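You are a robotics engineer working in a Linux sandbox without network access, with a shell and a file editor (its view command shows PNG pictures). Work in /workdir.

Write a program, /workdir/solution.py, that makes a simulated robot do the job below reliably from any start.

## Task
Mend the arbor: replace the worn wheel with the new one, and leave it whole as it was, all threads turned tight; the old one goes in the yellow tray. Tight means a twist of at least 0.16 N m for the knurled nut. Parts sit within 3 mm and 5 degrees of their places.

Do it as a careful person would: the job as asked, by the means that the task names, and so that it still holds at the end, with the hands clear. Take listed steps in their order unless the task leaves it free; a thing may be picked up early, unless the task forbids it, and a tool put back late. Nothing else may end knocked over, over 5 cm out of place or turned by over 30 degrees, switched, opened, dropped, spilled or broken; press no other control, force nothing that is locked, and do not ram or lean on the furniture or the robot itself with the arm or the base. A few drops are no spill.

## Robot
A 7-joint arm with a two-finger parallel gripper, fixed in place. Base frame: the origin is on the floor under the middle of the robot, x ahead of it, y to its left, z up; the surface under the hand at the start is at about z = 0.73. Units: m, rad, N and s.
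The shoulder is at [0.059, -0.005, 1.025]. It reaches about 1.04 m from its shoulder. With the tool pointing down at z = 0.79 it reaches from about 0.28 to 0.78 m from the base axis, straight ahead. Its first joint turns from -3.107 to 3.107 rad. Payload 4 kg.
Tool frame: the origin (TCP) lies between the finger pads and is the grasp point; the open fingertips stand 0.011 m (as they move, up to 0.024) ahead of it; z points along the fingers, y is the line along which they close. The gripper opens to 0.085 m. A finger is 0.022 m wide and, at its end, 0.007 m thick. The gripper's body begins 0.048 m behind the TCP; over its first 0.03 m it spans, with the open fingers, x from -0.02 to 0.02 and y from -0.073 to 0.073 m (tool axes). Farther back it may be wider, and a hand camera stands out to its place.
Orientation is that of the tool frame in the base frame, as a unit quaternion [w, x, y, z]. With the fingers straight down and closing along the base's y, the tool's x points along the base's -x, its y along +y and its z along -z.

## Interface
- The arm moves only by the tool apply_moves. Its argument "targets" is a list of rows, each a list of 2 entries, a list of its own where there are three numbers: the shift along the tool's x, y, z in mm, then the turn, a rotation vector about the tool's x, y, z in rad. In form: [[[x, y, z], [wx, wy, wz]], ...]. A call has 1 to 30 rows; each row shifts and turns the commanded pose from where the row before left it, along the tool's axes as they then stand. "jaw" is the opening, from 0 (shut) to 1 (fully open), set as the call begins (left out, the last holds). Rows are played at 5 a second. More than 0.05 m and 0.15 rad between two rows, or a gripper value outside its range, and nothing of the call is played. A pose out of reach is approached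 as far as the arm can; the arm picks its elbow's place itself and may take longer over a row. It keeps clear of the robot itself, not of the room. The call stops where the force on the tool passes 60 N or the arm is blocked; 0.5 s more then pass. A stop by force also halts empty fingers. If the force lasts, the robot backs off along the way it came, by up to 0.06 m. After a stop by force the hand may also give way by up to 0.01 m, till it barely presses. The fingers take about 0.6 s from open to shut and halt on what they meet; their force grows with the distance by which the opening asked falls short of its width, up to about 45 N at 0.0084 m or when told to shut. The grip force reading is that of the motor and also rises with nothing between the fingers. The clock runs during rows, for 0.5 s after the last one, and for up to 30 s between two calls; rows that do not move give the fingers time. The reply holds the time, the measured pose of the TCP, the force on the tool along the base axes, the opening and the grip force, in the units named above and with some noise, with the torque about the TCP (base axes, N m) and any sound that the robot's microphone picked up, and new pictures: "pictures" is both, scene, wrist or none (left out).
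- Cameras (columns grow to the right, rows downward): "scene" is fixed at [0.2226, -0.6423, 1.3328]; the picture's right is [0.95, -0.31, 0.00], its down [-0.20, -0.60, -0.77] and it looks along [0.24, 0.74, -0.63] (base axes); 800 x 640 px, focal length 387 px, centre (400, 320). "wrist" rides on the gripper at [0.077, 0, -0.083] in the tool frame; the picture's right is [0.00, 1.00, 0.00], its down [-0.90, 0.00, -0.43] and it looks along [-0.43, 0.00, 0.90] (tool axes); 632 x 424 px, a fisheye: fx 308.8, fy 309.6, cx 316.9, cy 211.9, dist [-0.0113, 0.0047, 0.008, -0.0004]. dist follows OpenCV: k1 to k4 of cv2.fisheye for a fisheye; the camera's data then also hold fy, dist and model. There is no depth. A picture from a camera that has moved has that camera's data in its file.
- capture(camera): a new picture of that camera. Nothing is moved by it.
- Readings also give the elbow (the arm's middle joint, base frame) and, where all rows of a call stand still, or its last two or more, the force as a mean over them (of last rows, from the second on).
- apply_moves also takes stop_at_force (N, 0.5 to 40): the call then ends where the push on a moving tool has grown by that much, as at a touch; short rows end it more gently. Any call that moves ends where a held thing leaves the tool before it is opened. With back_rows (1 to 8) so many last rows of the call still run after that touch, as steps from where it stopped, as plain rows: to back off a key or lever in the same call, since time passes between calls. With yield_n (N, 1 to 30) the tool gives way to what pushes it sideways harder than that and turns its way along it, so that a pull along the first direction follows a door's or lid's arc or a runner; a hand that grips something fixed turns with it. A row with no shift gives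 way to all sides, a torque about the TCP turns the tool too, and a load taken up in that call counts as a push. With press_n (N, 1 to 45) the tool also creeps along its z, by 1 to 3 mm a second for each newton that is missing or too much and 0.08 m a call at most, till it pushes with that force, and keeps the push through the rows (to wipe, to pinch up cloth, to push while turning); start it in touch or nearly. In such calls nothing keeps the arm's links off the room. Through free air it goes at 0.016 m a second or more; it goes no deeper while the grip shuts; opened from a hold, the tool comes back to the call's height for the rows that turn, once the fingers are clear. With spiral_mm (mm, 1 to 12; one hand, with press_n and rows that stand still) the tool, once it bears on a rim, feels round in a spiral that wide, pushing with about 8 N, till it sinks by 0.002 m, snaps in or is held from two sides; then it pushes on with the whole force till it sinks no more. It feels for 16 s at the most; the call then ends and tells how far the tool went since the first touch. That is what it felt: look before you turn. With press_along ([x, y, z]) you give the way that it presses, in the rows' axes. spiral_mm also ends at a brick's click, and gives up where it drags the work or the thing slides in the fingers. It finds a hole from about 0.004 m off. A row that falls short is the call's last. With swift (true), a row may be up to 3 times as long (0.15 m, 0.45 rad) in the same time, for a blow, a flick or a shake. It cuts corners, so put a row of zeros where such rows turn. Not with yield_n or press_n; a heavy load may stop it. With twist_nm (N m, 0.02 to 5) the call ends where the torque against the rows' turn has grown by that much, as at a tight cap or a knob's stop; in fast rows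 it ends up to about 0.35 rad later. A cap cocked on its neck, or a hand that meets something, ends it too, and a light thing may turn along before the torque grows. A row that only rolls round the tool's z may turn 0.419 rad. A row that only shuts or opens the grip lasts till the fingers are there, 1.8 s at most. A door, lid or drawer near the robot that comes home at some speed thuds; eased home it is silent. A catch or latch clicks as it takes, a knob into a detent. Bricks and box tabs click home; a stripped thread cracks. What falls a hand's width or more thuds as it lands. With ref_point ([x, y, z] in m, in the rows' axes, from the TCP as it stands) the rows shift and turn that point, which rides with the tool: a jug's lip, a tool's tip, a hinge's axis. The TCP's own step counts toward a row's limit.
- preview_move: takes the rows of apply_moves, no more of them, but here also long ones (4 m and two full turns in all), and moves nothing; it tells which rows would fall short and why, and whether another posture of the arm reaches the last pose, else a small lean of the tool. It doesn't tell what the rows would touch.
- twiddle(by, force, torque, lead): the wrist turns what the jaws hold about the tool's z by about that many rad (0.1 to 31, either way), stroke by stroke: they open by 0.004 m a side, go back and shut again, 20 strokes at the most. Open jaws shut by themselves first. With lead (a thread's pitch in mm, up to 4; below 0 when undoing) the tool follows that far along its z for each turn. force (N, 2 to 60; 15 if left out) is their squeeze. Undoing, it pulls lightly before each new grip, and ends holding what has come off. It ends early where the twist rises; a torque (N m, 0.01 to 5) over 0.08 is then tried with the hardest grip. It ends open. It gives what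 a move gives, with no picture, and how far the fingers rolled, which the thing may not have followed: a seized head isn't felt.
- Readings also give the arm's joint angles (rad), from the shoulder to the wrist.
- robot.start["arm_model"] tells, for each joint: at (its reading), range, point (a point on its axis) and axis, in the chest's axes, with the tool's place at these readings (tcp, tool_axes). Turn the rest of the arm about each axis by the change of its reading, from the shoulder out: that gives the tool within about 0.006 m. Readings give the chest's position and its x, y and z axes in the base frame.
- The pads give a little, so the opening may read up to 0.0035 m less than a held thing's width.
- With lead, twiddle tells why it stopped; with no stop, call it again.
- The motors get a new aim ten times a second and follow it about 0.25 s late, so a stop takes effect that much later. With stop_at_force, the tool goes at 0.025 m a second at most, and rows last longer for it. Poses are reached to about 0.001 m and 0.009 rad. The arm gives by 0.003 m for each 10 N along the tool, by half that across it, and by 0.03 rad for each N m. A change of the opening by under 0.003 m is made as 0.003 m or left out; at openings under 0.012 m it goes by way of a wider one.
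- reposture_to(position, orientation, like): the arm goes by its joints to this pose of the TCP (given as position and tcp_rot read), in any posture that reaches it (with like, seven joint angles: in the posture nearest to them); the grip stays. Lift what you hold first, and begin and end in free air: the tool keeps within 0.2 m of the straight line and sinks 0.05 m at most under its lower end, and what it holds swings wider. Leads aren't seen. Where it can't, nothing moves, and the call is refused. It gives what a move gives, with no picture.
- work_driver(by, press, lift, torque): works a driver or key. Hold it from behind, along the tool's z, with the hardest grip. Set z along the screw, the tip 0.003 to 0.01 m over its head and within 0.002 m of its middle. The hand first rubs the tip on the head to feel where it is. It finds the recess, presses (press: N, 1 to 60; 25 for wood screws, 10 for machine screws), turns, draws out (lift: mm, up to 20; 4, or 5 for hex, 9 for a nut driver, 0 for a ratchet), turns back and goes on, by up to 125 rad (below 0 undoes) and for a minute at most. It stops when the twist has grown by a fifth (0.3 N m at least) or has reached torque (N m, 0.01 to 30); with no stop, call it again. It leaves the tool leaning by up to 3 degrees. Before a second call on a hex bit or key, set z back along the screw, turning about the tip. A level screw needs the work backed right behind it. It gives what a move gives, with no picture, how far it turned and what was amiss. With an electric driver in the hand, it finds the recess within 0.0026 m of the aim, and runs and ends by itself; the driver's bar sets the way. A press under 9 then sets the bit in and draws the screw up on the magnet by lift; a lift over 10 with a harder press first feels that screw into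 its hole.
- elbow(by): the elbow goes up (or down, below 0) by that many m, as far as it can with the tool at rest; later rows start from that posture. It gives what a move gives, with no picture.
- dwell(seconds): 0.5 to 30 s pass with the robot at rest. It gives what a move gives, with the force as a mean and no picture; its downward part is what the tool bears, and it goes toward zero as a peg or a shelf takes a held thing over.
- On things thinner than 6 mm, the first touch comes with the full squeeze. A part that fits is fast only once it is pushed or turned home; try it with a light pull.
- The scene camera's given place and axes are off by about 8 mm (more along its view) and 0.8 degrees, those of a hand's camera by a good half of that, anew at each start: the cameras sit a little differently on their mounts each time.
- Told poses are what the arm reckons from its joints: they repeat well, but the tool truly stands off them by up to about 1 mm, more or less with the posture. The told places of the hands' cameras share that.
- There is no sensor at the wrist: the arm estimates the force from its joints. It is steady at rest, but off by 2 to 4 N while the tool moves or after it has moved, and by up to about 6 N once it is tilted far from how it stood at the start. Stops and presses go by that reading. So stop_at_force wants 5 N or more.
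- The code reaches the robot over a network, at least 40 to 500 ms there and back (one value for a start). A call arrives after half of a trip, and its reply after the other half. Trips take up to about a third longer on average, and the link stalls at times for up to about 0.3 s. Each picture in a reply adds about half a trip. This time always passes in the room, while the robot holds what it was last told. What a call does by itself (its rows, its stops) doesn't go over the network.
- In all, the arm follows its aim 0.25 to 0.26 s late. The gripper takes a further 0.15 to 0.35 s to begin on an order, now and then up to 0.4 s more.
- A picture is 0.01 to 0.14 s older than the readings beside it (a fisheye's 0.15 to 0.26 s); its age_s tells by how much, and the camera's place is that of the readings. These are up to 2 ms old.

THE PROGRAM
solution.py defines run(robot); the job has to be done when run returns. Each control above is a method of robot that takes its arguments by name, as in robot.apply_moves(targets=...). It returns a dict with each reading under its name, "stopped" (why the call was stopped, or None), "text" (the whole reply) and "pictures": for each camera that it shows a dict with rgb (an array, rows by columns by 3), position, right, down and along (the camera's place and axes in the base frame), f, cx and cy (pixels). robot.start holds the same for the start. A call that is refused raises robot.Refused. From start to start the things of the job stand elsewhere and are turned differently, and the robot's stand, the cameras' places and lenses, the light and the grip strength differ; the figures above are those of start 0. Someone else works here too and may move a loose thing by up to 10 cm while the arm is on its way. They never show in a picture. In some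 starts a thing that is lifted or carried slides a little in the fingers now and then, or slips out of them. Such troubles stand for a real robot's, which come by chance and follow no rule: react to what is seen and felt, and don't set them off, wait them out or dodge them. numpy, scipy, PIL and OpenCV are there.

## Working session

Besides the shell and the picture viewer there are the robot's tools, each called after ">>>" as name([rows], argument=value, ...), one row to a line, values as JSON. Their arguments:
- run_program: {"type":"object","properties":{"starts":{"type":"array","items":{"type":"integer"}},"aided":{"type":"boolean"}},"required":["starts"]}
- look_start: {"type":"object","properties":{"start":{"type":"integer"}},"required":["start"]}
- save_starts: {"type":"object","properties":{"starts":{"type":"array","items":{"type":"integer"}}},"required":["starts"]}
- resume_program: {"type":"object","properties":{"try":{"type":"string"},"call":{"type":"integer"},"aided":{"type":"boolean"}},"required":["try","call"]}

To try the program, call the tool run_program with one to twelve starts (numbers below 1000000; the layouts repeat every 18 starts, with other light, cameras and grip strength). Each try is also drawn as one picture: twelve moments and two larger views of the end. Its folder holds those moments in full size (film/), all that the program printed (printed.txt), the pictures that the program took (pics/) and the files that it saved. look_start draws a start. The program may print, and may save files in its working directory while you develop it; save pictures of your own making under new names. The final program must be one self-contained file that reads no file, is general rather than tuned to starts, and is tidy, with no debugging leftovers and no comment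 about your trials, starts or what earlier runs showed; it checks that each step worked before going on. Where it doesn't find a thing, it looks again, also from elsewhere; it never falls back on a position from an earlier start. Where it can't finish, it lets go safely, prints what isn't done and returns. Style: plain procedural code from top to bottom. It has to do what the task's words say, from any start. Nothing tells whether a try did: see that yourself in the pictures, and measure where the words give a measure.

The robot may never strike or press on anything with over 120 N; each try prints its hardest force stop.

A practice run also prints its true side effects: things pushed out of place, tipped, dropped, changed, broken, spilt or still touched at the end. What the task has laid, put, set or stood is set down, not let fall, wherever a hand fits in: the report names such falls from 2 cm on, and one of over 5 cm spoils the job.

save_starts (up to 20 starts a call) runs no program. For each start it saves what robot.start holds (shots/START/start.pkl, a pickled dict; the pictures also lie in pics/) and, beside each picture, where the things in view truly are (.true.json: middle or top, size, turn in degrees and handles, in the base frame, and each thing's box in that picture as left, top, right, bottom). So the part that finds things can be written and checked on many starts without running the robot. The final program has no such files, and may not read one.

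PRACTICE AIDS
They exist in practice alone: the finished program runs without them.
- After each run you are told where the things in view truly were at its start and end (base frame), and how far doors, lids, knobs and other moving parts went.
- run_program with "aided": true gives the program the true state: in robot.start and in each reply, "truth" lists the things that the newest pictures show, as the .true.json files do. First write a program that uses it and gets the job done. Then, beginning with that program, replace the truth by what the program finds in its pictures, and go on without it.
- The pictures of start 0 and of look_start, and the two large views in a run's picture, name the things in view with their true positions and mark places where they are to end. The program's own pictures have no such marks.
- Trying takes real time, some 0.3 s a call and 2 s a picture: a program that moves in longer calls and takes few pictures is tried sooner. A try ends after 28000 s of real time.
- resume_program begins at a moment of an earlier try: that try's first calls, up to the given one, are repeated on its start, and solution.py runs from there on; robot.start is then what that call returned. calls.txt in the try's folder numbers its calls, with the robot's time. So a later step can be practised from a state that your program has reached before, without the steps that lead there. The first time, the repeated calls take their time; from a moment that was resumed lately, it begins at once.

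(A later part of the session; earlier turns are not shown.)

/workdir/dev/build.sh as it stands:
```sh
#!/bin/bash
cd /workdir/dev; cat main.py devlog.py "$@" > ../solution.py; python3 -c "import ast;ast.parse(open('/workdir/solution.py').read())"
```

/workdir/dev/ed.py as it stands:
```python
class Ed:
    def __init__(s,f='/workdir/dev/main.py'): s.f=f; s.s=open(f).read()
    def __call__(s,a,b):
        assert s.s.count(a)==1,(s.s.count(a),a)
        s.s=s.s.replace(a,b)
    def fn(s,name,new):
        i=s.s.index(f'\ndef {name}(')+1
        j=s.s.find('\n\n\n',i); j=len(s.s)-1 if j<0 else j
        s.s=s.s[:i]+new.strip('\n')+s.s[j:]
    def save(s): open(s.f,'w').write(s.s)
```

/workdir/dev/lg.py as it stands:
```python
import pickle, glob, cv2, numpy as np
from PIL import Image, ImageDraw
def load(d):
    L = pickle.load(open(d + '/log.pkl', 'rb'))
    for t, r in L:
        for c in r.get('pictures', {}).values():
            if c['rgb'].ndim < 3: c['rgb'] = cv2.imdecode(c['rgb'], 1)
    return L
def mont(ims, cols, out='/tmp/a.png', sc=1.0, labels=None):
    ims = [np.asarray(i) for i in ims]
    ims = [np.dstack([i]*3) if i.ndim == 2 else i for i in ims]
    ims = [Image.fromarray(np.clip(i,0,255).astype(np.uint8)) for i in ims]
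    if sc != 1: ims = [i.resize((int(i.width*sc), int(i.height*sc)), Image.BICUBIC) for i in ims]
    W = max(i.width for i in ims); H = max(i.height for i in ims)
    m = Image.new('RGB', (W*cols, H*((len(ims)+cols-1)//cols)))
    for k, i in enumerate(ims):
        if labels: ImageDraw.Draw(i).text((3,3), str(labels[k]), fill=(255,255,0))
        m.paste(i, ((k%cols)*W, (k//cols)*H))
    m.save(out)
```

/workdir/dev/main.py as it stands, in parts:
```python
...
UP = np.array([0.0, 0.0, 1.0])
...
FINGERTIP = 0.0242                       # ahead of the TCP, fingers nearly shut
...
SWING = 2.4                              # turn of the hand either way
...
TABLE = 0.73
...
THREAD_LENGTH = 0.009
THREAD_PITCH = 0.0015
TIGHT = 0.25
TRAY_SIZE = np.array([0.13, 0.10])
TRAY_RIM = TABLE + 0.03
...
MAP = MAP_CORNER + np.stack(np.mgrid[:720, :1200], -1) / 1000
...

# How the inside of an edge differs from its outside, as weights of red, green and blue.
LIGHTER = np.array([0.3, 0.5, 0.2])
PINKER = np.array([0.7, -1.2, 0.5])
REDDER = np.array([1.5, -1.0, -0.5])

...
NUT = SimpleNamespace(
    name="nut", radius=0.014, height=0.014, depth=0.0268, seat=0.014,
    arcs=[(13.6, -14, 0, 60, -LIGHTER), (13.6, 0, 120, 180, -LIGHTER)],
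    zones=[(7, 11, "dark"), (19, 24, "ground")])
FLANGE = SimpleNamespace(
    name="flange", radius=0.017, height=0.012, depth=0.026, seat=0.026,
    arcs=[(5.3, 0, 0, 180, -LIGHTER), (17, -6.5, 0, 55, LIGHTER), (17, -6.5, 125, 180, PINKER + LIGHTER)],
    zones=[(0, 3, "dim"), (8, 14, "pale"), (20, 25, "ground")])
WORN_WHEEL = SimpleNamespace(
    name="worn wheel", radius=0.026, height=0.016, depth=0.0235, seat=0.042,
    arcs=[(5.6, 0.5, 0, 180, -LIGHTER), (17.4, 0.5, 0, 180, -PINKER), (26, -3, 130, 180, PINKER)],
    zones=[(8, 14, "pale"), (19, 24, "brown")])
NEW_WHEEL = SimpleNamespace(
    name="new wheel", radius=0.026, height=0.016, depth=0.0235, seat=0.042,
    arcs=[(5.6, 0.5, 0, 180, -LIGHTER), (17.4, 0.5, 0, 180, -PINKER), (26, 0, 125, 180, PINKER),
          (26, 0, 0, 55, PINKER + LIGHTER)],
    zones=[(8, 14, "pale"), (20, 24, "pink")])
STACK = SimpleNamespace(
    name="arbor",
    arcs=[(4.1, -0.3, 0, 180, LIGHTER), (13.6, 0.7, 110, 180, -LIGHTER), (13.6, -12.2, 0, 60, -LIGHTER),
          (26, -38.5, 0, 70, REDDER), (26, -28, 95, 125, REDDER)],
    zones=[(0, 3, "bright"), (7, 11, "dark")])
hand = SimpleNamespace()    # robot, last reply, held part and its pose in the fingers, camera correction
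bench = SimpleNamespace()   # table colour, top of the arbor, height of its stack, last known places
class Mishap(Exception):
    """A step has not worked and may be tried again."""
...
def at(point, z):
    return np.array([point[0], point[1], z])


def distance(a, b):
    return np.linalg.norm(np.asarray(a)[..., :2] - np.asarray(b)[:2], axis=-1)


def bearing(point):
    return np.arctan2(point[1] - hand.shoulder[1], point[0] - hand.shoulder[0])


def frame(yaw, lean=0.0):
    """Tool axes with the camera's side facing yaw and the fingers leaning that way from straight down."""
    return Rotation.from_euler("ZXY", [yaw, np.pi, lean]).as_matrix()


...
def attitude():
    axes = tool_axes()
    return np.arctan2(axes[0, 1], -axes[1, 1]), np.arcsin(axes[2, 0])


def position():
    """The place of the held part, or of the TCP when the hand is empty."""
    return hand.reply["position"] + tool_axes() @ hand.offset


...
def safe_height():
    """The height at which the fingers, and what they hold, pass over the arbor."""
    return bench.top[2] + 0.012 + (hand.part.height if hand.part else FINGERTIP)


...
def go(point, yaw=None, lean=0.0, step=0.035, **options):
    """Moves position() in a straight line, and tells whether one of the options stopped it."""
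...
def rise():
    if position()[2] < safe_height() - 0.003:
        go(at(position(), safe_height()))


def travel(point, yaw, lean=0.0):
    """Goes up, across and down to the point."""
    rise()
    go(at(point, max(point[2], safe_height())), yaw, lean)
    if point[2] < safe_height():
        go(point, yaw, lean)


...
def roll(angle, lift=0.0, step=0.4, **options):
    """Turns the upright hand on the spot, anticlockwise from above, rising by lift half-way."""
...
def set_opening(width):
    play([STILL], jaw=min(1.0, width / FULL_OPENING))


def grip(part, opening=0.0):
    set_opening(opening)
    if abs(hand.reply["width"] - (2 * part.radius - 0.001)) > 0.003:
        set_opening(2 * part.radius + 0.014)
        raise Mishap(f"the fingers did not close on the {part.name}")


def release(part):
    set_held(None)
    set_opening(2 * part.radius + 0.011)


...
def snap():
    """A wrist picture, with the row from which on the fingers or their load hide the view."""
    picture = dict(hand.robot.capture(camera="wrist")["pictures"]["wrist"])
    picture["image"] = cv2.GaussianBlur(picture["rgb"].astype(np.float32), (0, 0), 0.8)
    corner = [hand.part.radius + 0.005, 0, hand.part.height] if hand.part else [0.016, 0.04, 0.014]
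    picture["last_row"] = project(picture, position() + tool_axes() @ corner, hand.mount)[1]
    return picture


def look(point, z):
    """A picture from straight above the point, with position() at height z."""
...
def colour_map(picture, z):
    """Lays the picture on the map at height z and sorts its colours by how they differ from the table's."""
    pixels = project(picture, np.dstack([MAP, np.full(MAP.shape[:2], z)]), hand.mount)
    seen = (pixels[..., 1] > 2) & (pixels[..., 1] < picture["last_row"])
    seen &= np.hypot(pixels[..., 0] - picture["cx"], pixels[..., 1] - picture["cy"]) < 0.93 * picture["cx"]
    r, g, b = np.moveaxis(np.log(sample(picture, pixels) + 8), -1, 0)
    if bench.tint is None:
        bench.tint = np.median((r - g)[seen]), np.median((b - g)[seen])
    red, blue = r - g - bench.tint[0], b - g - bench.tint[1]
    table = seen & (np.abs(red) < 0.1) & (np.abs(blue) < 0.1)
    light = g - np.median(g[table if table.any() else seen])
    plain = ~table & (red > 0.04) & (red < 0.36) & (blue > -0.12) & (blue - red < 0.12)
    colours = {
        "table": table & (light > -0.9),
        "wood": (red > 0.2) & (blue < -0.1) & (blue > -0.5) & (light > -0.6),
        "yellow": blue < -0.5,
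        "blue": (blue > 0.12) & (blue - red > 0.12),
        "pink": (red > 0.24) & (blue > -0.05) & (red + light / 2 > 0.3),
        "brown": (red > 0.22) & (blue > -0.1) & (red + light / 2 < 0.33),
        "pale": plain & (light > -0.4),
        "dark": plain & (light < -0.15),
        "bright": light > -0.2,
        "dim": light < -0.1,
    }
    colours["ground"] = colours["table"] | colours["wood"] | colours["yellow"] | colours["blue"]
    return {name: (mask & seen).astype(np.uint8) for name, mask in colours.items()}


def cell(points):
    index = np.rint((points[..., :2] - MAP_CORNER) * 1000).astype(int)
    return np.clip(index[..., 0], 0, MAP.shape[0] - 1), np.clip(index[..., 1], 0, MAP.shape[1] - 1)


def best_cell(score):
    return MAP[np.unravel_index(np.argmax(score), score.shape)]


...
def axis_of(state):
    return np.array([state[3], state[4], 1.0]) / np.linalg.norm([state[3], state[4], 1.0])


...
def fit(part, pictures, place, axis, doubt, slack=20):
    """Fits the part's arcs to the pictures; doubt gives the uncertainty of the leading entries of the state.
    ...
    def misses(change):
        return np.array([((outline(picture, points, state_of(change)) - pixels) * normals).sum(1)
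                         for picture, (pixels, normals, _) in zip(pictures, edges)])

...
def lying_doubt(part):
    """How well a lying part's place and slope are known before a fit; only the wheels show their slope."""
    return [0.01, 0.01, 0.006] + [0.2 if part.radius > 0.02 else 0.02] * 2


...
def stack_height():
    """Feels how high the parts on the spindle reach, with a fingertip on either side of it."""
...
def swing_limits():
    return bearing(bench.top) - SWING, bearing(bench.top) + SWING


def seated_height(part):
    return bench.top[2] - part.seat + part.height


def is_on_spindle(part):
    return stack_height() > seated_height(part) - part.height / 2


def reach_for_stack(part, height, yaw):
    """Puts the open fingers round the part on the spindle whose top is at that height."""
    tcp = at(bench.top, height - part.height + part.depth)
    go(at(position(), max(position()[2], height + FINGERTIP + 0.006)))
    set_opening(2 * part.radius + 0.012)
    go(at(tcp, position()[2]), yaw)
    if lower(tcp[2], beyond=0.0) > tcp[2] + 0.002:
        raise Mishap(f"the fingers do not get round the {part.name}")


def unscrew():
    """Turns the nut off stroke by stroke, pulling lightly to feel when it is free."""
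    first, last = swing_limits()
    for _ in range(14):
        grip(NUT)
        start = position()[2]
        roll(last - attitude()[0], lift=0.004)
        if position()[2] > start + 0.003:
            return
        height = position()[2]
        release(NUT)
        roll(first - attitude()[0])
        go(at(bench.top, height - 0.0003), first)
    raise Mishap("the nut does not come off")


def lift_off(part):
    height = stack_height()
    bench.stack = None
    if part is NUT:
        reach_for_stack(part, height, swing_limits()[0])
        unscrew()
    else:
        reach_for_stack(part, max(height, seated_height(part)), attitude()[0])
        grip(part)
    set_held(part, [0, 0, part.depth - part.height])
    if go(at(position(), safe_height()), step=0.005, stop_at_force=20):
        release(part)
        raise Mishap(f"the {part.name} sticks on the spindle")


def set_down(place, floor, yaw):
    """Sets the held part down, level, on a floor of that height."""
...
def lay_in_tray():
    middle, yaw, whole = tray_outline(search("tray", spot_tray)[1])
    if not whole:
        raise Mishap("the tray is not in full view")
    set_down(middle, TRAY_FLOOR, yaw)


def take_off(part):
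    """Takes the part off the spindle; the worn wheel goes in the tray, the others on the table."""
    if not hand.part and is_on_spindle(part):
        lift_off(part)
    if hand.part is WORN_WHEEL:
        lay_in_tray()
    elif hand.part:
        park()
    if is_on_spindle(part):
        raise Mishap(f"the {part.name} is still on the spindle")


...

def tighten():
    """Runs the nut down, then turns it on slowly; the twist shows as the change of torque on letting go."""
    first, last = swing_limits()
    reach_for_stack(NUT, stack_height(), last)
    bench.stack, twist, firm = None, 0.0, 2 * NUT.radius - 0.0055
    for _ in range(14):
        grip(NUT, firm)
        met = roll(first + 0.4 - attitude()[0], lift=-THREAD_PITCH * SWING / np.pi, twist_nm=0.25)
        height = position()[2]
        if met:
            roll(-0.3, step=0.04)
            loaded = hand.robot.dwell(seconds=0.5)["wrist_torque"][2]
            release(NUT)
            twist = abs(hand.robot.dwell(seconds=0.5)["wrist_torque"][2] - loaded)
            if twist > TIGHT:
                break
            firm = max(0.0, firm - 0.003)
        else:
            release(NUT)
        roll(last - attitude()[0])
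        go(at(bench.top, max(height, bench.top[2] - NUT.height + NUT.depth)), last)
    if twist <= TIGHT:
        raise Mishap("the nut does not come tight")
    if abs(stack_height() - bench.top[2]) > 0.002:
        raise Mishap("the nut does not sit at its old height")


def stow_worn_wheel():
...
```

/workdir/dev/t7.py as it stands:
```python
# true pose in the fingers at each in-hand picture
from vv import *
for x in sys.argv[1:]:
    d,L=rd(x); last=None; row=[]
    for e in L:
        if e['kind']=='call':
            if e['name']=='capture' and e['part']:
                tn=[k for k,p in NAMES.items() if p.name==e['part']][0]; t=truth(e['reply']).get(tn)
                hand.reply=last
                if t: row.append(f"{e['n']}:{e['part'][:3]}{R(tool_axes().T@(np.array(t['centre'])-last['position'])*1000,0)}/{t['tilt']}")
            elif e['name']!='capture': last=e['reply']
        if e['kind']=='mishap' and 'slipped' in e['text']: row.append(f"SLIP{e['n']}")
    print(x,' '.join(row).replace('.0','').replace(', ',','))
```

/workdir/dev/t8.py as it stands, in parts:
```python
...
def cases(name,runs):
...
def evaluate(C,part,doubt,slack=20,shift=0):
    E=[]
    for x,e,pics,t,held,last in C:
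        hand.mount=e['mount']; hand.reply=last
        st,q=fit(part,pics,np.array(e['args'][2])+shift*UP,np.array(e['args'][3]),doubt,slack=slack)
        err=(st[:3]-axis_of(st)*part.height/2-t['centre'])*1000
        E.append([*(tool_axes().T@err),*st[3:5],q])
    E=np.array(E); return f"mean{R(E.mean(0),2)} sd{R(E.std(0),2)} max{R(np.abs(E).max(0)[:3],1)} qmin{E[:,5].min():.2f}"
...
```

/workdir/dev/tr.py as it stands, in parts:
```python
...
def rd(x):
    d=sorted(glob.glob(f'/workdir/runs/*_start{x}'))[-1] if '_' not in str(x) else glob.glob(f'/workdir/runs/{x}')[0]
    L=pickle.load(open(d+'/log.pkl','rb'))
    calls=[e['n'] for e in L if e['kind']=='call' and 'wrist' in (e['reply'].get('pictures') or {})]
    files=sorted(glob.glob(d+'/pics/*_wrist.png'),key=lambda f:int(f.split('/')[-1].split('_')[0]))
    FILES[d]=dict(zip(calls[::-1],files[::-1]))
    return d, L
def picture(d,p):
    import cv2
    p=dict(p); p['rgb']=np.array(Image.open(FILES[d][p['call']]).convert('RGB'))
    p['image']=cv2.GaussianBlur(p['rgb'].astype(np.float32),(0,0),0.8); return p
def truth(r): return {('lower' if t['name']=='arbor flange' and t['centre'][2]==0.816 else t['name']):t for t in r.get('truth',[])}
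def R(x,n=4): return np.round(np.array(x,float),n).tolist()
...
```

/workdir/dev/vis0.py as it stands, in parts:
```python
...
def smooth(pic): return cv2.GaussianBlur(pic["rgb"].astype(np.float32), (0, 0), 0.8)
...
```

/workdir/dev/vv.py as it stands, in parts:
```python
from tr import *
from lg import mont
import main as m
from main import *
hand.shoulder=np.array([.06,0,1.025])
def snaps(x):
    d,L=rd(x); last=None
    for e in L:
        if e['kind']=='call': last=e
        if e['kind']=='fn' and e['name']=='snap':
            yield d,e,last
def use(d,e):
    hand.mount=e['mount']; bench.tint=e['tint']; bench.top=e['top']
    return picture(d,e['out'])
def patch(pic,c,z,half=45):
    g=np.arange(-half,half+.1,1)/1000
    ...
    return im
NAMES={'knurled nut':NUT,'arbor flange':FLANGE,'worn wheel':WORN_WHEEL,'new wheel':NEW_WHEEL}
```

```bash
cd /workdir/dev; cp main.py /tmp/main_009.py; python3 - <<'E'
from ed import Ed
r=Ed()
r('''# How the inside of an edge differs from its outside, as weights of red, green and blue.
LIGHTER = np.array([0.3, 0.5, 0.2])
PINKER = np.array([0.7, -1.2, 0.5])
REDDER = np.array([1.5, -1.0, -0.5])''','''# How the inside of an edge differs from its outside, as weights of red, green, blue and their spread.
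LIGHTER = np.array([0.3, 0.5, 0.2, 0.0])
PINKER = np.array([0.7, -1.2, 0.5, 0.0])
REDDER = np.array([1.5, -1.0, -0.5, 0.0])
GREYER = np.array([0.0, 0.0, 0.0, -1.0])''')
r('''    picture["image"] = cv2.GaussianBlur(picture["rgb"].astype(np.float32), (0, 0), 0.8)
''','''    smooth = cv2.GaussianBlur(picture["rgb"].astype(np.float32), (0, 0), 0.8)
    picture["image"] = np.dstack([smooth, smooth.std(-1)])
''')
r('r, g, b = np.moveaxis(np.log(','r, g, b, _ = np.moveaxis(np.log(')
r('arcs=[(5.3, 0, 0, 180, -LIGHTER), (17, -6.5, 0, 55, LIGHTER), (17, -6.5, 125, 180, PINKER + LIGHTER)],','arcs=[(17, -2, 0, 55, PINKER + GREYER), (17, -2, 125, 180, PINKER + GREYER)],')
r.save()
s=open('tr.py').read().replace("(0,0),0.8); return p","(0,0),0.8); p['image']=np.dstack([p['image'],p['image'].std(-1)]); return p"); open('tr.py','w').write(s)
E
cat > /tmp/t.py <<'E'
import sys; sys.path.insert(0,'/workdir/dev')
from t8 import *
C=list(cases('flange',['009_start%d'%k for k in (36,37,38,40,45,53)]+['008_start45']))
print([(c[0],c[3]['centre'],c[3]['tilt']) for c in C if not c[4] and '45' in c[0]])
lying=[c for c in C if not c[4]]; held=[c for c in C if c[4]]
p=copy.copy(FLANGE)
for nm,c in (('P',PINKER),('P+G',PINKER+GREYER),('P+2G',PINKER+2*GREYER)):
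    p.arcs=[(17,-2,0,55,c),(17,-2,125,180,c)]
    print(nm,'lying',evaluate(lying[::2],p,lying_doubt(p),shift=-.003))
    print(nm,'held ',evaluate(held,p,[.004]*3+[.05]*2,shift=-.002))
for name in ('nut','new wheel'):
    C=list(cases(name,['009_start%d'%k for k in (36,37,38,45,53)]+(['009_start40'] if name=='nut' else []))); p=NUT if name=='nut' else NEW_WHEEL
    print(name,'lying',evaluate([c for c in C if not c[4]],p,lying_doubt(p)))
    print(name,'held',evaluate([c for c in C if c[4]],p,[.004]*3+[.05]*2))
E
python3 /tmp/t.py
```

```text
[('009_start45', [0.589, -0.124, 0.736], 0)]
P lying mean[0.11, -0.41, -0.0, 0.0, -0.0, 0.98] sd[0.71, 0.61, 0.4, 0.0, 0.0, 0.03] max[1.0, 1.1, 0.8] qmin0.93
P held  mean[-0.27, 0.29, 0.38, 0.0, -0.0, 0.95] sd[0.66, 0.73, 0.52, 0.0, 0.01, 0.05] max[1.2, 1.3, 1.4] qmin0.88
P+G lying mean[0.25, -0.39, -0.46, 0.0, -0.0, 0.84] sd[0.71, 0.61, 0.4, 0.0, 0.0, 0.06] max[1.2, 1.2, 1.2] qmin0.75
P+G held  mean[-0.19, 0.31, 0.25, 0.0, -0.0, 0.98] sd[0.67, 0.73, 0.53, 0.0, 0.01, 0.02] max[1.1, 1.3, 1.2] qmin0.95
P+2G lying mean[0.32, -0.34, -0.74, 0.0, -0.0, 0.72] sd[0.71, 0.64, 0.41, 0.0, 0.0, 0.05] max[1.2, 1.2, 1.4] qmin0.62
P+2G held  mean[-0.13, 0.33, 0.17, 0.0, 0.0, 0.98] sd[0.68, 0.74, 0.55, 0.0, 0.01, 0.02] max[1.1, 1.3, 1.1] qmin0.95
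nut lying mean[-0.11, -0.25, -0.77, -0.0, 0.0, 1.0] sd[0.1, 0.39, 0.14, 0.0, 0.0, 0.0] max[0.2, 0.6, 0.9] qmin1.00
nut held mean[-0.58, 0.01, 0.22, -0.0, -0.0, 0.99] sd[0.78, 0.42, 0.25, 0.0, 0.0, 0.01] max[1.4, 0.4, 0.5] qmin0.97
new wheel lying mean[0.43, -0.46, -1.09, -0.07, -0.01, 1.0] sd[0.76, 0.89, 0.58, 0.13, 0.0, 0.01] max[1.1, 1.6, 1.8] qmin0.98
new wheel held mean[0.13, -0.02, -0.68, -0.0, -0.01, 0.94] sd[1.09, 0.77, 0.36, 0.01, 0.01, 0.03] max[1.7, 0.9, 1.1] qmin0.90
```

```bash
cd /workdir/dev; python3 - <<'E'
from ed import Ed
r=Ed()
r('PINKER + GREYER), (17, -2, 125, 180, PINKER + GREYER)]','PINKER + GREYER / 2), (17, -2, 125, 180, PINKER + GREYER / 2)]')
r('depth=0.026, seat=0.026','depth=0.025, seat=0.026')
r.fn('lying_doubt','''
def lying_doubt(part):
    """How well a lying part's place and slope are known before a fit; only the wheels show their slope."""
    return [0.01, 0.01, 0.006] + [0.2 if part.radius > 0.02 else 0.02] * 2


def fit_lying(part, pictures, place):
    """The place and axis of a lying part; it may lean on something, so several slopes are tried."""
    slopes = [[0.3 * np.cos(turn), 0.3 * np.sin(turn), 1] for turn in np.arange(6) * np.pi / 3]
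    fits = [fit(part, pictures, place, np.array(axis), lying_doubt(part))
            for axis in [UP] + (slopes if part.radius > 0.02 else [])]
    state, quality = max(fits, key=lambda found: found[1] - 0.2 * np.hypot(*found[0][3:5]))
    if quality < 0.5:
        raise Mishap(f"the {part.name} is not where it was seen")
    return state[:3], axis_of(state) if np.hypot(*state[3:5]) > 0.08 else UP
''')
r('''    pictures, place, axis = [overview], at(found, TABLE + 0.004 + part.height), UP
    for _ in range(4):
        state, quality = fit(part, pictures, place, axis, lying_doubt(part))
        if quality < 0.5:
            raise Mishap(f"the {part.name} is not where it was seen")
        place, axis = state[:3], axis_of(state) if np.hypot(*state[3:5]) > 0.08 else UP
''','''    pictures, place = [overview], at(found, TABLE + 0.004 + part.height)
    for _ in range(4):
        place, axis = fit_lying(part, pictures, place)
''')
r.save()
E
cat > /tmp/t.py <<'E'
import sys,time; sys.path.insert(0,'/workdir/dev')
from t8 import *
for name in ('new wheel',):
  for x,e,pics,t,held,last in cases(name,['009_start%d'%k for k in (36,37,38,40,45,53)]):
    if held: continue
    hand.mount=e['mount']; t0=time.process_time()
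    pl,ax=fit_lying(NEW_WHEEL,pics[:1],np.array(e['args'][2]))
    print(x,len(pics),R(ax,2),end=' ')
    pl,ax=fit_lying(NEW_WHEEL,pics,pl)
    print(R((pl-ax*.008-t['centre'])*1000,1),R(ax,2),t['tilt'],round(time.process_time()-t0,1))
E
python3 /tmp/t.py
```

```text
009_start36 2 [0.0, 0.0, 1.0] [-1.0, 1.2, 1.5] [0.0, 0.0, 1.0] 0 3.0
009_start37 2 [0.0, 0.0, 1.0] [1.1, 1.2, 0.6] [0.0, 0.0, 1.0] 0 11.2
009_start38 2 [0.0, 0.0, 1.0] [0.5, 1.1, 0.4] [0.0, 0.0, 1.0] 0 1.8
009_start40 2 [0.13, -0.08, 0.99] [-0.3, -0.0, 0.5] [0.28, -0.11, 0.95] 18 12.1
009_start40 2 [0.1, -0.08, 0.99] [-0.4, 0.5, 0.8] [0.26, -0.13, 0.96] 18 15.2
009_start40 2 [0.1, -0.08, 0.99] [-0.0, 0.6, 1.2] [0.25, -0.12, 0.96] 18 13.0
009_start40 2 [0.0, 0.0, 1.0] [-0.5, -1.0, 0.3] [0.0, 0.0, 1.0] 0 11.9
009_start45 2 [0.0, 0.0, 1.0] [-0.7, -1.3, 0.5] [0.0, 0.0, 1.0] 0 9.6
009_start53 2 [0.0, 0.0, 1.0] [0.6, 0.5, 1.8] [-0.33, -0.0, 0.94] 18 4.8
009_start53 2 [0.0, 0.0, 1.0] [0.6, 0.1, 1.8] [0.0, 0.0, 1.0] 0 1.3
```

```bash
cd /workdir/dev; python3 - <<'E'
from ed import Ed
r=Ed()
r('.ravel(), 2 * c], change).x','.ravel(), 2 * c], change,\n                               method="lm", max_nfev=80).x')
r.save()
E
python3 /tmp/t.py; python3 -c "import scipy; print(scipy.__version__)"
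```

```text
009_start36 2 [0.0, 0.0, 1.0] [-1.0, 1.2, 1.5] [0.0, 0.0, 1.0] 0 2.0
009_start37 2 [0.0, 0.0, 1.0] [1.1, 1.2, 0.6] [0.0, 0.0, 1.0] 0 3.3
009_start38 2 [0.0, 0.0, 1.0] [0.5, 1.1, 0.4] [0.0, 0.0, 1.0] 0 1.8
009_start40 2 [0.13, -0.08, 0.99] [-0.3, -0.0, 0.5] [0.28, -0.11, 0.95] 18 3.3
009_start40 2 [0.1, -0.08, 0.99] [-0.4, 0.5, 0.8] [0.26, -0.13, 0.96] 18 3.4
009_start40 2 [0.1, -0.08, 0.99] [-0.0, 0.6, 1.2] [0.25, -0.12, 0.96] 18 3.0
009_start40 2 [0.0, 0.0, 1.0] [-0.5, -1.0, 0.3] [0.0, 0.0, 1.0] 0 3.5
009_start45 2 [0.0, 0.0, 1.0] [-0.7, -1.3, 0.5] [0.0, 0.0, 1.0] 0 2.5
009_start53 2 [-0.25, 0.03, 0.97] [0.6, 0.5, 1.9] [-0.33, -0.0, 0.94] 18 1.7
009_start53 2 [0.0, 0.0, 1.0] [0.6, 0.1, 1.8] [0.0, 0.0, 1.0] 0 1.3
1.16.1
```

```bash
cd /workdir/dev; python3 - <<'E'
from ed import Ed
r=Ed()
r('''        change = least_squares(lambda c: np.r_[np.arcsinh(misses(c) * weights).ravel(), 2 * c], change,
                               method="lm", max_nfev=80).x''','''        change = least_squares(lambda c: np.r_[np.arcsinh(misses(c) * weights).ravel(), 2 * c], change, max_nfev=15).x''')
r.save()
E
python3 /tmp/t.py; cat > /tmp/t2.py <<'E'
import sys,time; sys.path.insert(0,'/workdir/dev')
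from t8 import *
for x in (36,37,38,40,45,53):
    d,L=rd('009_start%d'%x)
    e=[e for e in L if e['kind']=='fn' and e['name']=='fit' and e['args'][0]=='arbor'][-1]
    hand.mount=e['mount']; st,q=fit(STACK,[picture(d,p) for p in e['args'][1]],*[np.array(a) for a in e['args'][2:]],**e['kw'])
    print(x,R((st-e['out'][0])*1000,2),q,e['out'][1])
E
python3 /tmp/t2.py
```

```text
009_start36 2 [0.0, 0.0, 1.0] [-1.0, 1.2, 1.5] [0.0, 0.0, 1.0] 0 1.3
009_start37 2 [0.0, 0.0, 1.0] [1.1, 1.2, 0.6] [0.0, 0.0, 1.0] 0 1.3
009_start38 2 [0.0, 0.0, 1.0] [0.5, 1.1, 0.4] [0.0, 0.0, 1.0] 0 1.2
009_start40 2 [0.13, -0.08, 0.99] [-0.3, -0.0, 0.5] [0.28, -0.11, 0.95] 18 1.2
009_start40 2 [0.1, -0.08, 0.99] [-0.4, 0.6, 0.8] [0.25, -0.13, 0.96] 18 1.2
009_start40 2 [0.1, -0.08, 0.99] [-0.0, 0.6, 1.3] [0.25, -0.12, 0.96] 18 1.2
009_start40 2 [0.0, 0.0, 1.0] [-0.5, -1.0, 0.3] [0.0, 0.0, 1.0] 0 1.3
009_start45 2 [0.0, 0.0, 1.0] [-0.7, -1.3, 0.5] [0.0, 0.0, 1.0] 0 1.2
009_start53 2 [0.0, 0.0, 1.0] [0.6, 0.5, 1.8] [-0.33, -0.0, 0.94] 18 1.1
009_start53 2 [0.0, 0.0, 1.0] [0.6, 0.1, 1.8] [0.0, 0.0, 1.0] 0 1.1
36 [0.0, 0.0, 0.0, 0.0, 0.0, 0.0, 0.0, 0.0, 0.0, 0.0, 0.0] 0.9435483870967742 0.9435483870967742
37 [0.0, 0.0, 0.0, 0.0, 0.0, 0.0, 0.0, 0.0, 0.0, 0.0, 0.0] 0.6935483870967742 0.6935483870967742
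38 [0.0, 0.0, 0.0, 0.0, 0.0, 0.0, 0.0, 0.0, 0.0, 0.0, 0.0] 0.9516129032258065 0.9516129032258065
40 [0.0, 0.0, 0.0, 0.0, 0.0, 0.0, 0.0, 0.0, 0.0, 0.0, 0.0] 0.9838709677419355 0.9838709677419355
45 [0.0, 0.0, 0.0, 0.0, 0.0, 0.0, 0.0, 0.0, 0.0, 0.0, 0.0] 0.9596774193548387 0.9596774193548387
53 [0.0, 0.0, 0.0, 0.0, 0.0, 0.0, 0.0, 0.0, 0.0, 0.0, 0.0] 0.967741935483871 0.967741935483871
```

```bash
cd /workdir/dev; python3 - <<'E'
from ed import Ed
r=Ed()
r.fn('unscrew','''
def unscrew(height):
    """Turns the nut off stroke by stroke, pulling lightly to feel when it is free; height is the TCP's."""
    first, last = swing_limits()
    for _ in range(14):
        grip(NUT)
        start = position()[2]
        roll(last - attitude()[0], lift=0.0045)
        if position()[2] > start + 0.003:
            return
        height = min(height + STROKE_RISE, position()[2])
        release(NUT)
        roll(first - attitude()[0])
        go(at(bench.top, height), first)
    raise Mishap("the nut does not come off")
''')
r('''        unscrew()
''','''        unscrew(height - part.height + part.depth)
''')
r('''THREAD_PITCH = 0.0015
TIGHT = 0.25
''','''STROKE_RISE = 0.0015 * SWING / np.pi     # the nut's travel in one stroke of the hand
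TIGHT = 0.28                             # N m
''')
r.fn('park','''
def free_place():
    """A free piece of the table near the arbor."""
    for turn in (0.0, -0.9, 0.9, -1.6, 1.6):
        view = bench.top - 0.16 * frame(bearing(bench.top) + turn)[:, 0]
        view = bench.top + 0.16 * frame(bearing(bench.top) + turn + np.pi)[:, 0]
        free = cv2.medianBlur(colour_map(look(view[:2], safe_height()), TABLE)["table"], 5)
        room = cv2.distanceTransform(free, cv2.DIST_L2, 5) / 1000
        room *= (distance(MAP, bench.top) > 0.135) & (np.abs(distance(MAP, hand.shoulder) - 0.49) < 0.15)
        place = best_cell(np.minimum(room, 0.07) - 0.05 * distance(MAP, view))
        if room[cell(place)] > 0.045:
            return place
    raise Mishap("there is no free room on the table")


def park(place=None):
    place = free_place() if place is None else place
    set_down(place, TABLE, bearing(place))
'''.replace("        view = bench.top + 0.16 * frame(bearing(bench.top) + turn + np.pi)[:, 0]\n",""))
r('''    if not hand.part and is_on_spindle(part):
        lift_off(part)
    if hand.part is WORN_WHEEL:
        lay_in_tray()
    elif hand.part:
        park()
''','''    place = None
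    if not hand.part and is_on_spindle(part):
        place = None if part is WORN_WHEEL else free_place()
        lift_off(part)
    if hand.part is WORN_WHEEL:
        lay_in_tray()
    elif hand.part:
        park(place)
''')
r('''    go(at(position(), max(position()[2], height + FINGERTIP + 0.006)))
    set_opening(2 * part.radius + 0.012)
    go(at(tcp, position()[2]), yaw)
''','''    rise()
    set_opening(2 * part.radius + 0.012)
    travel(at(tcp, height + FINGERTIP + 0.006), yaw)
''')
r('''        reach_for_stack(part, max(height, seated_height(part)), attitude()[0])''','''        reach_for_stack(part, max(height, seated_height(part)), bearing(bench.top))''')
r.fn('tighten','''
def tighten():
    """Runs the nut down, then turns it on slowly; the twist shows as the change of torque on letting go."""
    first, last = swing_limits()
    reach_for_stack(NUT, stack_height(), last)
    bench.stack, height, twist = None, position()[2], 0.0
    for _ in range(14):
        grip(NUT)
        if roll(first + 0.8 - attitude()[0], lift=-0.8 * STROKE_RISE, twist_nm=0.25):
            torques = []
            for angle in (-0.4, -0.18, -0.18):
                roll(angle, step=0.04)
                torques.append(hand.reply["wrist_torque"][2])
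            release(NUT)
            twist = max(torques) - hand.reply["wrist_torque"][2]
            if twist > TIGHT:
                break
        else:
            release(NUT)
            height = max(height - 0.8 * STROKE_RISE, bench.top[2] - NUT.height + NUT.depth)
        roll(last - attitude()[0])
        go(at(bench.top, height), last)
    if twist <= TIGHT:
        raise Mishap("the nut does not come tight")
    if abs(stack_height() - bench.top[2]) > 0.002:
        raise Mishap("the nut does not sit at its old height")
''')
r('''def grip(part, opening=0.0):
    set_opening(opening)''','''def grip(part):
    set_opening(0.0)''')
r.save()
E
./build.sh; grep -n "THREAD_PITCH" main.py
```

```text
(no output)
```

>>> run_program(starts=[54,55,56,57,58,59,60,61,62,63,64,65], aided=true)

```text
start 54: the program ran to its end; ended at 588 s after 280 calls; force stops 0; side effects: none; picture: runs/012_start54/film.png
truly, at the start (base frame, m): arbor middle [0.569, 0.021, 0.796], turned -80.0 degrees; new wheel middle [0.49, 0.233, 0.747], turned -4.0 degrees; arbor flange middle [0.569, 0.021, 0.844], turned -80.0 degrees; knurled nut middle [0.569, 0.021, 0.857], turned -80.0 degrees; worn wheel middle [0.569, 0.021, 0.83], turned -80.0 degrees; tray top [0.51, -0.231, 0.734], turned -98.0 degrees; yellow tray middle [0.51, -0.231, 0.745], turned -98.0 degrees
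truly, at the end (base frame, m): arbor middle [0.569, 0.021, 0.796], turned -80.0 degrees; new wheel middle [0.569, 0.021, 0.83], turned 60.0 degrees; arbor flange middle [0.569, 0.021, 0.844], turned 11.0 degrees; knurled nut middle [0.569, 0.021, 0.857], turned -102.0 degrees; worn wheel middle [0.511, -0.231, 0.742], turned -90.0 degrees; tray top [0.51, -0.231, 0.734], turned -98.0 degrees; yellow tray middle [0.51, -0.231, 0.745], turned -98.0 degrees
Done: the new wheel is on, the nut is tight and the worn wheel is in the tray.

start 55: the program ran to its end; ended at 572 s after 281 calls; force stops 0; side effects: none; picture: runs/012_start55/film.png
truly, at the start (base frame, m): arbor middle [0.754, -0.11, 0.796], turned -150.0 degrees; new wheel middle [0.68, 0.043, 0.747], turned 128.0 degrees; arbor flange middle [0.754, -0.11, 0.844], turned -150.0 degrees; knurled nut middle [0.754, -0.11, 0.857], turned -150.0 degrees; worn wheel middle [0.754, -0.11, 0.83], turned -150.0 degrees; tray top [0.709, -0.343, 0.734], turned -90.0 degrees
truly, at the end (base frame, m): arbor middle [0.754, -0.11, 0.796], turned -150.0 degrees; new wheel middle [0.754, -0.11, 0.83], turned -156.0 degrees; arbor flange middle [0.754, -0.11, 0.844], turned -62.0 degrees; knurled nut middle [0.754, -0.11, 0.857], turned -174.0 degrees; worn wheel middle [0.709, -0.345, 0.742], turned -139.0 degrees; tray top [0.709, -0.343, 0.734], turned -90.0 degrees; yellow tray middle [0.709, -0.343, 0.745], turned -90.0 degrees
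Trying again: the flange is not where it was seen.
Done: the new wheel is on, the nut is tight and the worn wheel is in the tray.

start 56: the program ran to its end; ended at 519 s after 261 calls; force stops 0; side effects: none; picture: runs/012_start56/film.png
truly, at the start (base frame, m): arbor middle [0.699, -0.155, 0.796], turned -115.0 degrees; new wheel middle [0.526, 0.139, 0.747], turned -26.0 degrees; arbor flange middle [0.699, -0.155, 0.844], turned -115.0 degrees; knurled nut middle [0.699, -0.155, 0.857], turned -115.0 degrees; worn wheel middle [0.699, -0.155, 0.83], turned -115.0 degrees; tray top [0.584, -0.398, 0.734], turned -71.0 degrees; yellow tray middle [0.584, -0.398, 0.745], turned -71.0 degrees
truly, at the end (base frame, m): arbor middle [0.699, -0.155, 0.796], turned -115.0 degrees; new wheel middle [0.699, -0.155, 0.83], turned 32.0 degrees; arbor flange middle [0.699, -0.155, 0.844], turned -28.0 degrees; knurled nut middle [0.699, -0.155, 0.857], turned -120.0 degrees; worn wheel middle [0.584, -0.399, 0.742], turned -84.0 degrees; tray top [0.584, -0.398, 0.734], turned -71.0 degrees; yellow tray middle [0.584, -0.398, 0.745], turned -71.0 degrees
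Done: the new wheel is on, the nut is tight and the worn wheel is in the tray.

start 57: the program ran to its end; ended at 562 s after 263 calls; force stops 0; side effects: none; picture: runs/012_start57/film.png
truly, at the start (base frame, m): arbor middle [0.63, 0.034, 0.796], turned -57.0 degrees; new wheel middle [0.576, 0.208, 0.747], turned -44.0 degrees; arbor flange middle [0.63, 0.034, 0.844], turned -57.0 degrees; knurled nut middle [0.63, 0.034, 0.857], turned -57.0 degrees; worn wheel middle [0.63, 0.034, 0.83], turned -57.0 degrees; tray top [0.498, -0.195, 0.734], turned -85.0 degrees; wheel board middle [0.534, 0.233, 0.74], turned -88.0 degrees; black plug middle [0.606, 0.479, 0.737], turned 90.0 degrees; black plug middle [0.606, 0.515, 0.737], turned 90.0 degrees; red plug middle [0.606, 0.536, 0.737], turned 90.0 degrees
truly, at the end (base frame, m): arbor middle [0.63, 0.034, 0.796], turned -57.0 degrees; new wheel middle [0.63, 0.034, 0.83], turned 27.0 degrees; arbor flange middle [0.63, 0.034, 0.844], turned 32.0 degrees; knurled nut middle [0.63, 0.034, 0.857], turned -71.0 degrees; worn wheel middle [0.499, -0.195, 0.742], turned -56.0 degrees; tray top [0.499, -0.195, 0.734], turned -85.0 degrees; yellow tray middle [0.499, -0.195, 0.745], turned -85.0 degrees
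Done: the new wheel is on, the nut is tight and the worn wheel is in the tray.

start 58: the program ran to its end; ended at 623 s after 310 calls; force stops 0; side effects: none; picture: runs/012_start58/film.png
truly, at the start (base frame, m): arbor middle [0.675, -0.137, 0.796], turned -61.0 degrees; new wheel middle [0.778, 0.06, 0.746], turned -127.0 degrees; arbor flange middle [0.675, -0.137, 0.844], turned -61.0 degrees; knurled nut middle [0.675, -0.137, 0.857], turned -61.0 degrees; worn wheel middle [0.675, -0.137, 0.83], turned -61.0 degrees; tray top [0.7, -0.359, 0.734], turned -93.0 degrees
truly, at the end (base frame, m): arbor middle [0.675, -0.137, 0.796], turned -61.0 degrees; new wheel middle [0.675, -0.137, 0.83], turned -118.0 degrees; arbor flange middle [0.675, -0.137, 0.844], turned 24.0 degrees; knurled nut middle [0.675, -0.137, 0.857], turned -73.0 degrees; worn wheel middle [0.701, -0.358, 0.742], turned -51.0 degrees; tray top [0.7, -0.359, 0.734], turned -93.0 degrees; yellow tray middle [0.7, -0.359, 0.745], turned -93.0 degrees
Trying again: the new wheel is not where it was seen.
Trying again: the flange slipped out of the fingers.
Trying again: the nut slipped out of the fingers.
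Done: the new wheel is on, the nut is tight and the worn wheel is in the tray.

start 59: the program ran to its end; ended at 571 s after 272 calls; force stops 0; side effects: none; picture: runs/012_start59/film.png
truly, at the start (base frame, m): arbor middle [0.666, 0.064, 0.796], turned -104.0 degrees; new wheel middle [0.55, 0.191, 0.747], turned -97.0 degrees; arbor flange middle [0.666, 0.064, 0.844], turned -104.0 degrees; knurled nut middle [0.666, 0.064, 0.857], turned -104.0 degrees; worn wheel middle [0.666, 0.064, 0.83], turned -104.0 degrees; tray top [0.62, -0.144, 0.734], turned -103.0 degrees; wheel board middle [0.606, 0.268, 0.74], turned -100.0 degrees
truly, at the end (base frame, m): arbor middle [0.666, 0.064, 0.796], turned -104.0 degrees; new wheel middle [0.666, 0.064, 0.83], turned -22.0 degrees; arbor flange middle [0.666, 0.064, 0.844], turned -10.0 degrees; knurled nut middle [0.666, 0.064, 0.857], turned -81.0 degrees; worn wheel middle [0.62, -0.145, 0.742], turned -123.0 degrees; tray top [0.62, -0.144, 0.734], turned -103.0 degrees; yellow tray middle [0.62, -0.144, 0.745], turned -103.0 degrees
Trying again: the nut slipped out of the fingers.
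Trying again: the flange slipped out of the fingers.
Done: the new wheel is on, the nut is tight and the worn wheel is in the tray.

start 60: the program ran to its end; ended at 523 s after 261 calls; force stops 0; side effects: none; picture: runs/012_start60/film.png
truly, at the start (base frame, m): arbor middle [0.672, -0.092, 0.796], turned -136.0 degrees; new wheel middle [0.745, 0.061, 0.747], turned 90.0 degrees; arbor flange middle [0.672, -0.092, 0.844], turned -136.0 degrees; knurled nut middle [0.672, -0.092, 0.857], turned -136.0 degrees; worn wheel middle [0.672, -0.092, 0.83], turned -136.0 degrees; tray top [0.659, -0.346, 0.734], turned -74.0 degrees
truly, at the end (base frame, m): arbor middle [0.672, -0.092, 0.796], turned -136.0 degrees; new wheel middle [0.672, -0.092, 0.83], turned 167.0 degrees; arbor flange middle [0.672, -0.092, 0.844], turned -47.0 degrees; knurled nut middle [0.672, -0.092, 0.857], turned -147.0 degrees; worn wheel middle [0.659, -0.346, 0.742], turned -112.0 degrees; tray top [0.66, -0.347, 0.734], turned -74.0 degrees; yellow tray middle [0.66, -0.347, 0.745], turned -74.0 degrees
Done: the new wheel is on, the nut is tight and the worn wheel is in the tray.

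start 61: the program ran to its end; ended at 540 s after 282 calls; force stops 0; side effects: none; picture: runs/012_start61/film.png
truly, at the start (base frame, m): arbor middle [0.633, -0.15, 0.796], turned -95.0 degrees; new wheel middle [0.588, 0.052, 0.747], turned -20.0 degrees; arbor flange middle [0.633, -0.15, 0.844], turned -95.0 degrees; knurled nut middle [0.633, -0.15, 0.857], turned -95.0 degrees; worn wheel middle [0.633, -0.15, 0.83], turned -95.0 degrees; tray top [0.546, -0.331, 0.734], turned -91.0 degrees; wheel board middle [0.621, 0.134, 0.74], turned -76.0 degrees
truly, at the end (base frame, m): arbor middle [0.633, -0.15, 0.796], turned -95.0 degrees; new wheel middle [0.633, -0.15, 0.83], turned 50.0 degrees; arbor flange middle [0.633, -0.15, 0.844], turned -3.0 degrees; knurled nut middle [0.633, -0.15, 0.857], turned 58.0 degrees; worn wheel middle [0.547, -0.33, 0.742], turned -75.0 degrees; tray top [0.548, -0.331, 0.734], turned -91.0 degrees; yellow tray middle [0.548, -0.331, 0.745], turned -91.0 degrees
Trying again: the nut slipped out of the fingers.
Done: the new wheel is on, the nut is tight and the worn wheel is in the tray.

start 62: the program ran to its end; ended at 558 s after 285 calls; force stops 0; side effects: none; picture: runs/012_start62/film.png
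truly, at the start (base frame, m): arbor middle [0.541, -0.136, 0.796], turned -77.0 degrees; new wheel middle [0.492, 0.004, 0.747], turned 6.0 degrees; arbor flange middle [0.541, -0.136, 0.844], turned -77.0 degrees; knurled nut middle [0.541, -0.136, 0.857], turned -77.0 degrees; worn wheel middle [0.541, -0.136, 0.83], turned -77.0 degrees; tray top [0.547, -0.339, 0.734], turned -90.0 degrees; yellow tray middle [0.547, -0.339, 0.745], turned -90.0 degrees
truly, at the end (base frame, m): arbor middle [0.541, -0.136, 0.796], turned -77.0 degrees; new wheel middle [0.541, -0.136, 0.83], turned 79.0 degrees; arbor flange middle [0.541, -0.136, 0.844], turned 14.0 degrees; knurled nut middle [0.541, -0.136, 0.857], turned -90.0 degrees; worn wheel middle [0.546, -0.339, 0.742], turned -65.0 degrees; tray top [0.547, -0.339, 0.734], turned -90.0 degrees; yellow tray middle [0.547, -0.339, 0.745], turned -90.0 degrees; end stop middle [0.775, -0.145, 0.752], turned -103.0 degrees
Trying again: no sight of the new wheel.
Done: the new wheel is on, the nut is tight and the worn wheel is in the tray.

start 63: the program ran to its end; ended at 646 s after 261 calls; force stops 0; side effects: none; picture: runs/012_start63/film.png
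truly, at the start (base frame, m): arbor middle [0.765, -0.058, 0.796], turned -43.0 degrees; new wheel middle [0.7, 0.226, 0.747], turned 178.0 degrees; arbor flange middle [0.765, -0.058, 0.844], turned -43.0 degrees; knurled nut middle [0.765, -0.058, 0.857], turned -43.0 degrees; worn wheel middle [0.765, -0.058, 0.83], turned -43.0 degrees; tray top [0.676, -0.287, 0.734], turned -72.0 degrees; yellow tray middle [0.676, -0.287, 0.745], turned -72.0 degrees
truly, at the end (base frame, m): arbor middle [0.765, -0.058, 0.796], turned -43.0 degrees; new wheel middle [0.764, -0.058, 0.83], turned -115.0 degrees; arbor flange middle [0.764, -0.058, 0.844], turned 41.0 degrees; knurled nut middle [0.765, -0.058, 0.857], turned -53.0 degrees; worn wheel middle [0.676, -0.286, 0.742], turned -27.0 degrees; tray top [0.676, -0.287, 0.734], turned -72.0 degrees; yellow tray middle [0.676, -0.287, 0.745], turned -72.0 degrees
Done: the new wheel is on, the nut is tight and the worn wheel is in the tray.

start 64: the program ran to its end; ended at 538 s after 263 calls; force stops 0; side effects: none; picture: runs/012_start64/film.png
truly, at the start (base frame, m): arbor middle [0.729, 0.103, 0.796], turned -88.0 degrees; new wheel middle [0.528, 0.225, 0.747], turned -116.0 degrees; arbor flange middle [0.729, 0.103, 0.844], turned -88.0 degrees; knurled nut middle [0.729, 0.103, 0.857], turned -88.0 degrees; worn wheel middle [0.729, 0.103, 0.83], turned -88.0 degrees; tray top [0.623, -0.146, 0.734], turned -123.0 degrees; wheel board middle [0.595, 0.285, 0.74], turned -90.0 degrees
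truly, at the end (base frame, m): arbor middle [0.729, 0.103, 0.796], turned -88.0 degrees; new wheel middle [0.729, 0.103, 0.83], turned -44.0 degrees; arbor flange middle [0.729, 0.103, 0.844], turned 1.0 degrees; knurled nut middle [0.729, 0.103, 0.857], turned -99.0 degrees; worn wheel middle [0.624, -0.146, 0.742], turned -129.0 degrees; tray top [0.623, -0.147, 0.734], turned -123.0 degrees; yellow tray middle [0.623, -0.147, 0.745], turned -123.0 degrees
Done: the new wheel is on, the nut is tight and the worn wheel is in the tray.

start 65: the program ran to its end; ended at 521 s after 272 calls; force stops 0; side effects: none; picture: runs/012_start65/film.png
truly, at the start (base frame, m): arbor middle [0.545, -0.018, 0.796], turned -31.0 degrees; new wheel middle [0.537, 0.206, 0.747], turned -143.0 degrees; arbor flange middle [0.545, -0.018, 0.844], turned -31.0 degrees; knurled nut middle [0.545, -0.018, 0.857], turned -31.0 degrees; worn wheel middle [0.545, -0.018, 0.83], turned -31.0 degrees; tray top [0.622, -0.252, 0.734], turned -93.0 degrees; wheel board middle [0.58, 0.213, 0.74], turned -72.0 degrees; black plug middle [0.655, 0.429, 0.737], turned 90.0 degrees; black plug middle [0.655, 0.465, 0.737], turned 90.0 degrees; red plug middle [0.655, 0.486, 0.737], turned 90.0 degrees; red plug middle [0.655, 0.522, 0.737], turned 90.0 degrees
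truly, at the end (base frame, m): arbor middle [0.545, -0.018, 0.796], turned -31.0 degrees; new wheel middle [0.545, -0.018, 0.83], turned -78.0 degrees; arbor flange middle [0.544, -0.018, 0.844], turned 59.0 degrees; knurled nut middle [0.545, -0.018, 0.857], turned -47.0 degrees; worn wheel middle [0.622, -0.253, 0.742], turned -31.0 degrees; tray top [0.622, -0.252, 0.734], turned -93.0 degrees; yellow tray middle [0.622, -0.252, 0.745], turned -93.0 degrees; end stop middle [0.825, -0.045, 0.752], turned -103.0 degrees
Done: the new wheel is on, the nut is tight and the worn wheel is in the tray.
```

```bash
cd /workdir/dev; cat > t9.py <<'E'
# summary of a batch: final tilts, mishaps, where slipped parts landed, twist
from vv import *
for dd in sorted(glob.glob(f'/workdir/runs/{sys.argv[1]}_start*')):
    d,L=rd(dd.split('/')[-1]); T={}; out=[]; pend=[]; last=None; tw=[]; seen=set()
    for i,e in enumerate(L):
        if e['kind']=='call':
            t=truth(e['reply']) if e['name']=='capture' else {}; T.update(t)
            for k in list(pend):
                if k in t: out.append(f"->{k}{t[k]['centre']}/{t[k]['tilt']}"); pend.remove(k)
            if e['name']!='capture': last=e
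            if 'tighten' in e['chain'] and e['name']=='apply_moves' and e['chain'][-2]=='roll' and len(e['kw']['targets']) in(6,12) and 'twist_nm' not in e['kw'] and e['reply']['width']<.03: tw.append(e['reply']['wrist_torque'][2])
        if e['kind']=='mishap' and e['n'] not in seen:
            seen.add(e['n']); out.append(f"[{e['n']} {e['text'][:40]}]")
            if 'slipped' in e['text']:
                pend.append([k for k,p in NAMES.items() if p.name==last['part']][0]); out.append(f"at{R(last['reply']['position'],3)} {'>'.join(last['chain'][2:-2])}")
    print(dd[-9:],'tilts',[T[k]['tilt'] for k in NAMES if k in T],'Tz',tw[-3:],*out)
E
python3 t9.py 012; python3 t7.py 012_start{54,55,56,57,58,59,60,61,62,63,64,65}
```

```text
2_start54 tilts [0, 0, 0, 0] Tz [0.36, 0.06, 0.26]
2_start55 tilts [0, 0, 0, 0] Tz [0.25, -0.04, 0.28] [156 the flange is not where it was seen]
2_start56 tilts [0, 0, 0, 0] Tz [0.15, 0.59, 0.27]
2_start57 tilts [0, 0, 0, 0] Tz [0.39, 0.07, 0.52]
2_start58 tilts [0, 0, 0, 0] Tz [0.19, 0.69, 0.37] [127 the new wheel is not where it was seen] [165 the flange slipped out of the fingers] at[0.538, -0.18, 0.801] retry>put_on>pick_up ->arbor flange[0.534, -0.188, 0.736]/0 [208 the nut slipped out of the fingers] at[0.525, -0.101, 0.804] retry>put_on>pick_up ->knurled nut[0.541, -0.153, 0.737]/0
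2_start59 tilts [0, 0, 0, 0] Tz [0.09, 0.36, 0.35] [71 the nut slipped out of the fingers] at[0.529, 0.049, 0.904] retry>take_off>park>set_down>travel ->knurled nut[0.537, 0.049, 0.737]/0 [86 the flange slipped out of the fingers] at[0.665, 0.064, 0.899] retry>take_off>lift_off ->arbor flange[0.666, 0.064, 0.844]/0
2_start60 tilts [0, 0, 0, 0] Tz [0.51, 0.25, 0.29]
2_start61 tilts [0, 0, 0, 0] Tz [-0.02, 0.5, 0.42] [185 the nut slipped out of the fingers] at[0.568, -0.132, 0.903] retry>put_on>slide_on>travel ->knurled nut[0.556, -0.136, 0.737]/0
2_start62 tilts [0, 0, 0, 0] Tz [0.33, 0.34, 0.27] [17 no sight of the new wheel]
2_start63 tilts [0, 0, 0, 0] Tz [0.03, -0.28, 0.26]
2_start64 tilts [0, 0, 0, 0] Tz [0.34, 0.13, 0.52]
2_start65 tilts [0, 0, 0, 0] Tz [0.44, 0.19, 0.76]
012_start54 117:wor[-1,-1,16]/1 143:new[-2,1,17]/0 168:fla[-1,0,19]/0 193:nut[-1,-0,19]/0
012_start55 109:wor[0,-1,17]/1 139:new[0,0,17]/0 172:fla[0,0,18]/0 197:nut[1,1,18]/0
012_start56 109:wor[-0,-0,17]/0 135:new[0,0,17]/0 160:fla[0,0,19]/0 185:nut[0,0,20]/0
012_start57 109:wor[3,0,16]/0 111:wor[2,1,16]/1 137:new[-0,0,17]/1 162:fla[-1,0,18]/0 187:nut[-0,1,22]/0
012_start58 109:wor[-0,-0,17]/1 143:new[-1,-0,19]/0 SLIP165 186:fla[-0,-0,21]/0 SLIP208 231:nut[0,-0,20]/0
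012_start59 SLIP71 SLIP71 SLIP86 120:wor[1,0,17]/0 146:new[0,-0,17]/1 171:fla[0,0,25]/0 196:nut[0,-0,21]/0
012_start60 109:wor[-0,-0,16]/0 135:new[1,-0,16]/0 160:fla[1,0,19]/0 185:nut[-0,-1,20]/1
012_start61 109:wor[1,0,16]/1 136:new[-1,-0,16]/0 161:fla[-1,0,19]/0 SLIP185 206:nut[-0,-0,22]/0
012_start62 133:wor[0,1,17]/1 159:new[0,0,15]/1 184:fla[0,-0,20]/0 209:nut[-0,0,21]/0
012_start63 109:wor[2,-1,18]/0 135:new[1,-0,16]/0 160:fla[1,-0,19]/0 185:nut[1,-0,21]/0
012_start64 109:wor[1,1,16]/1 135:new[-1,1,16]/0 160:fla[-1,-0,19]/0 186:nut[-1,0,19]/0
012_start65 109:wor[-1,-0,17]/1 135:new[-0,-0,16]/0 160:fla[-0,-0,20]/0 185:nut[-0,0,21]/0
```

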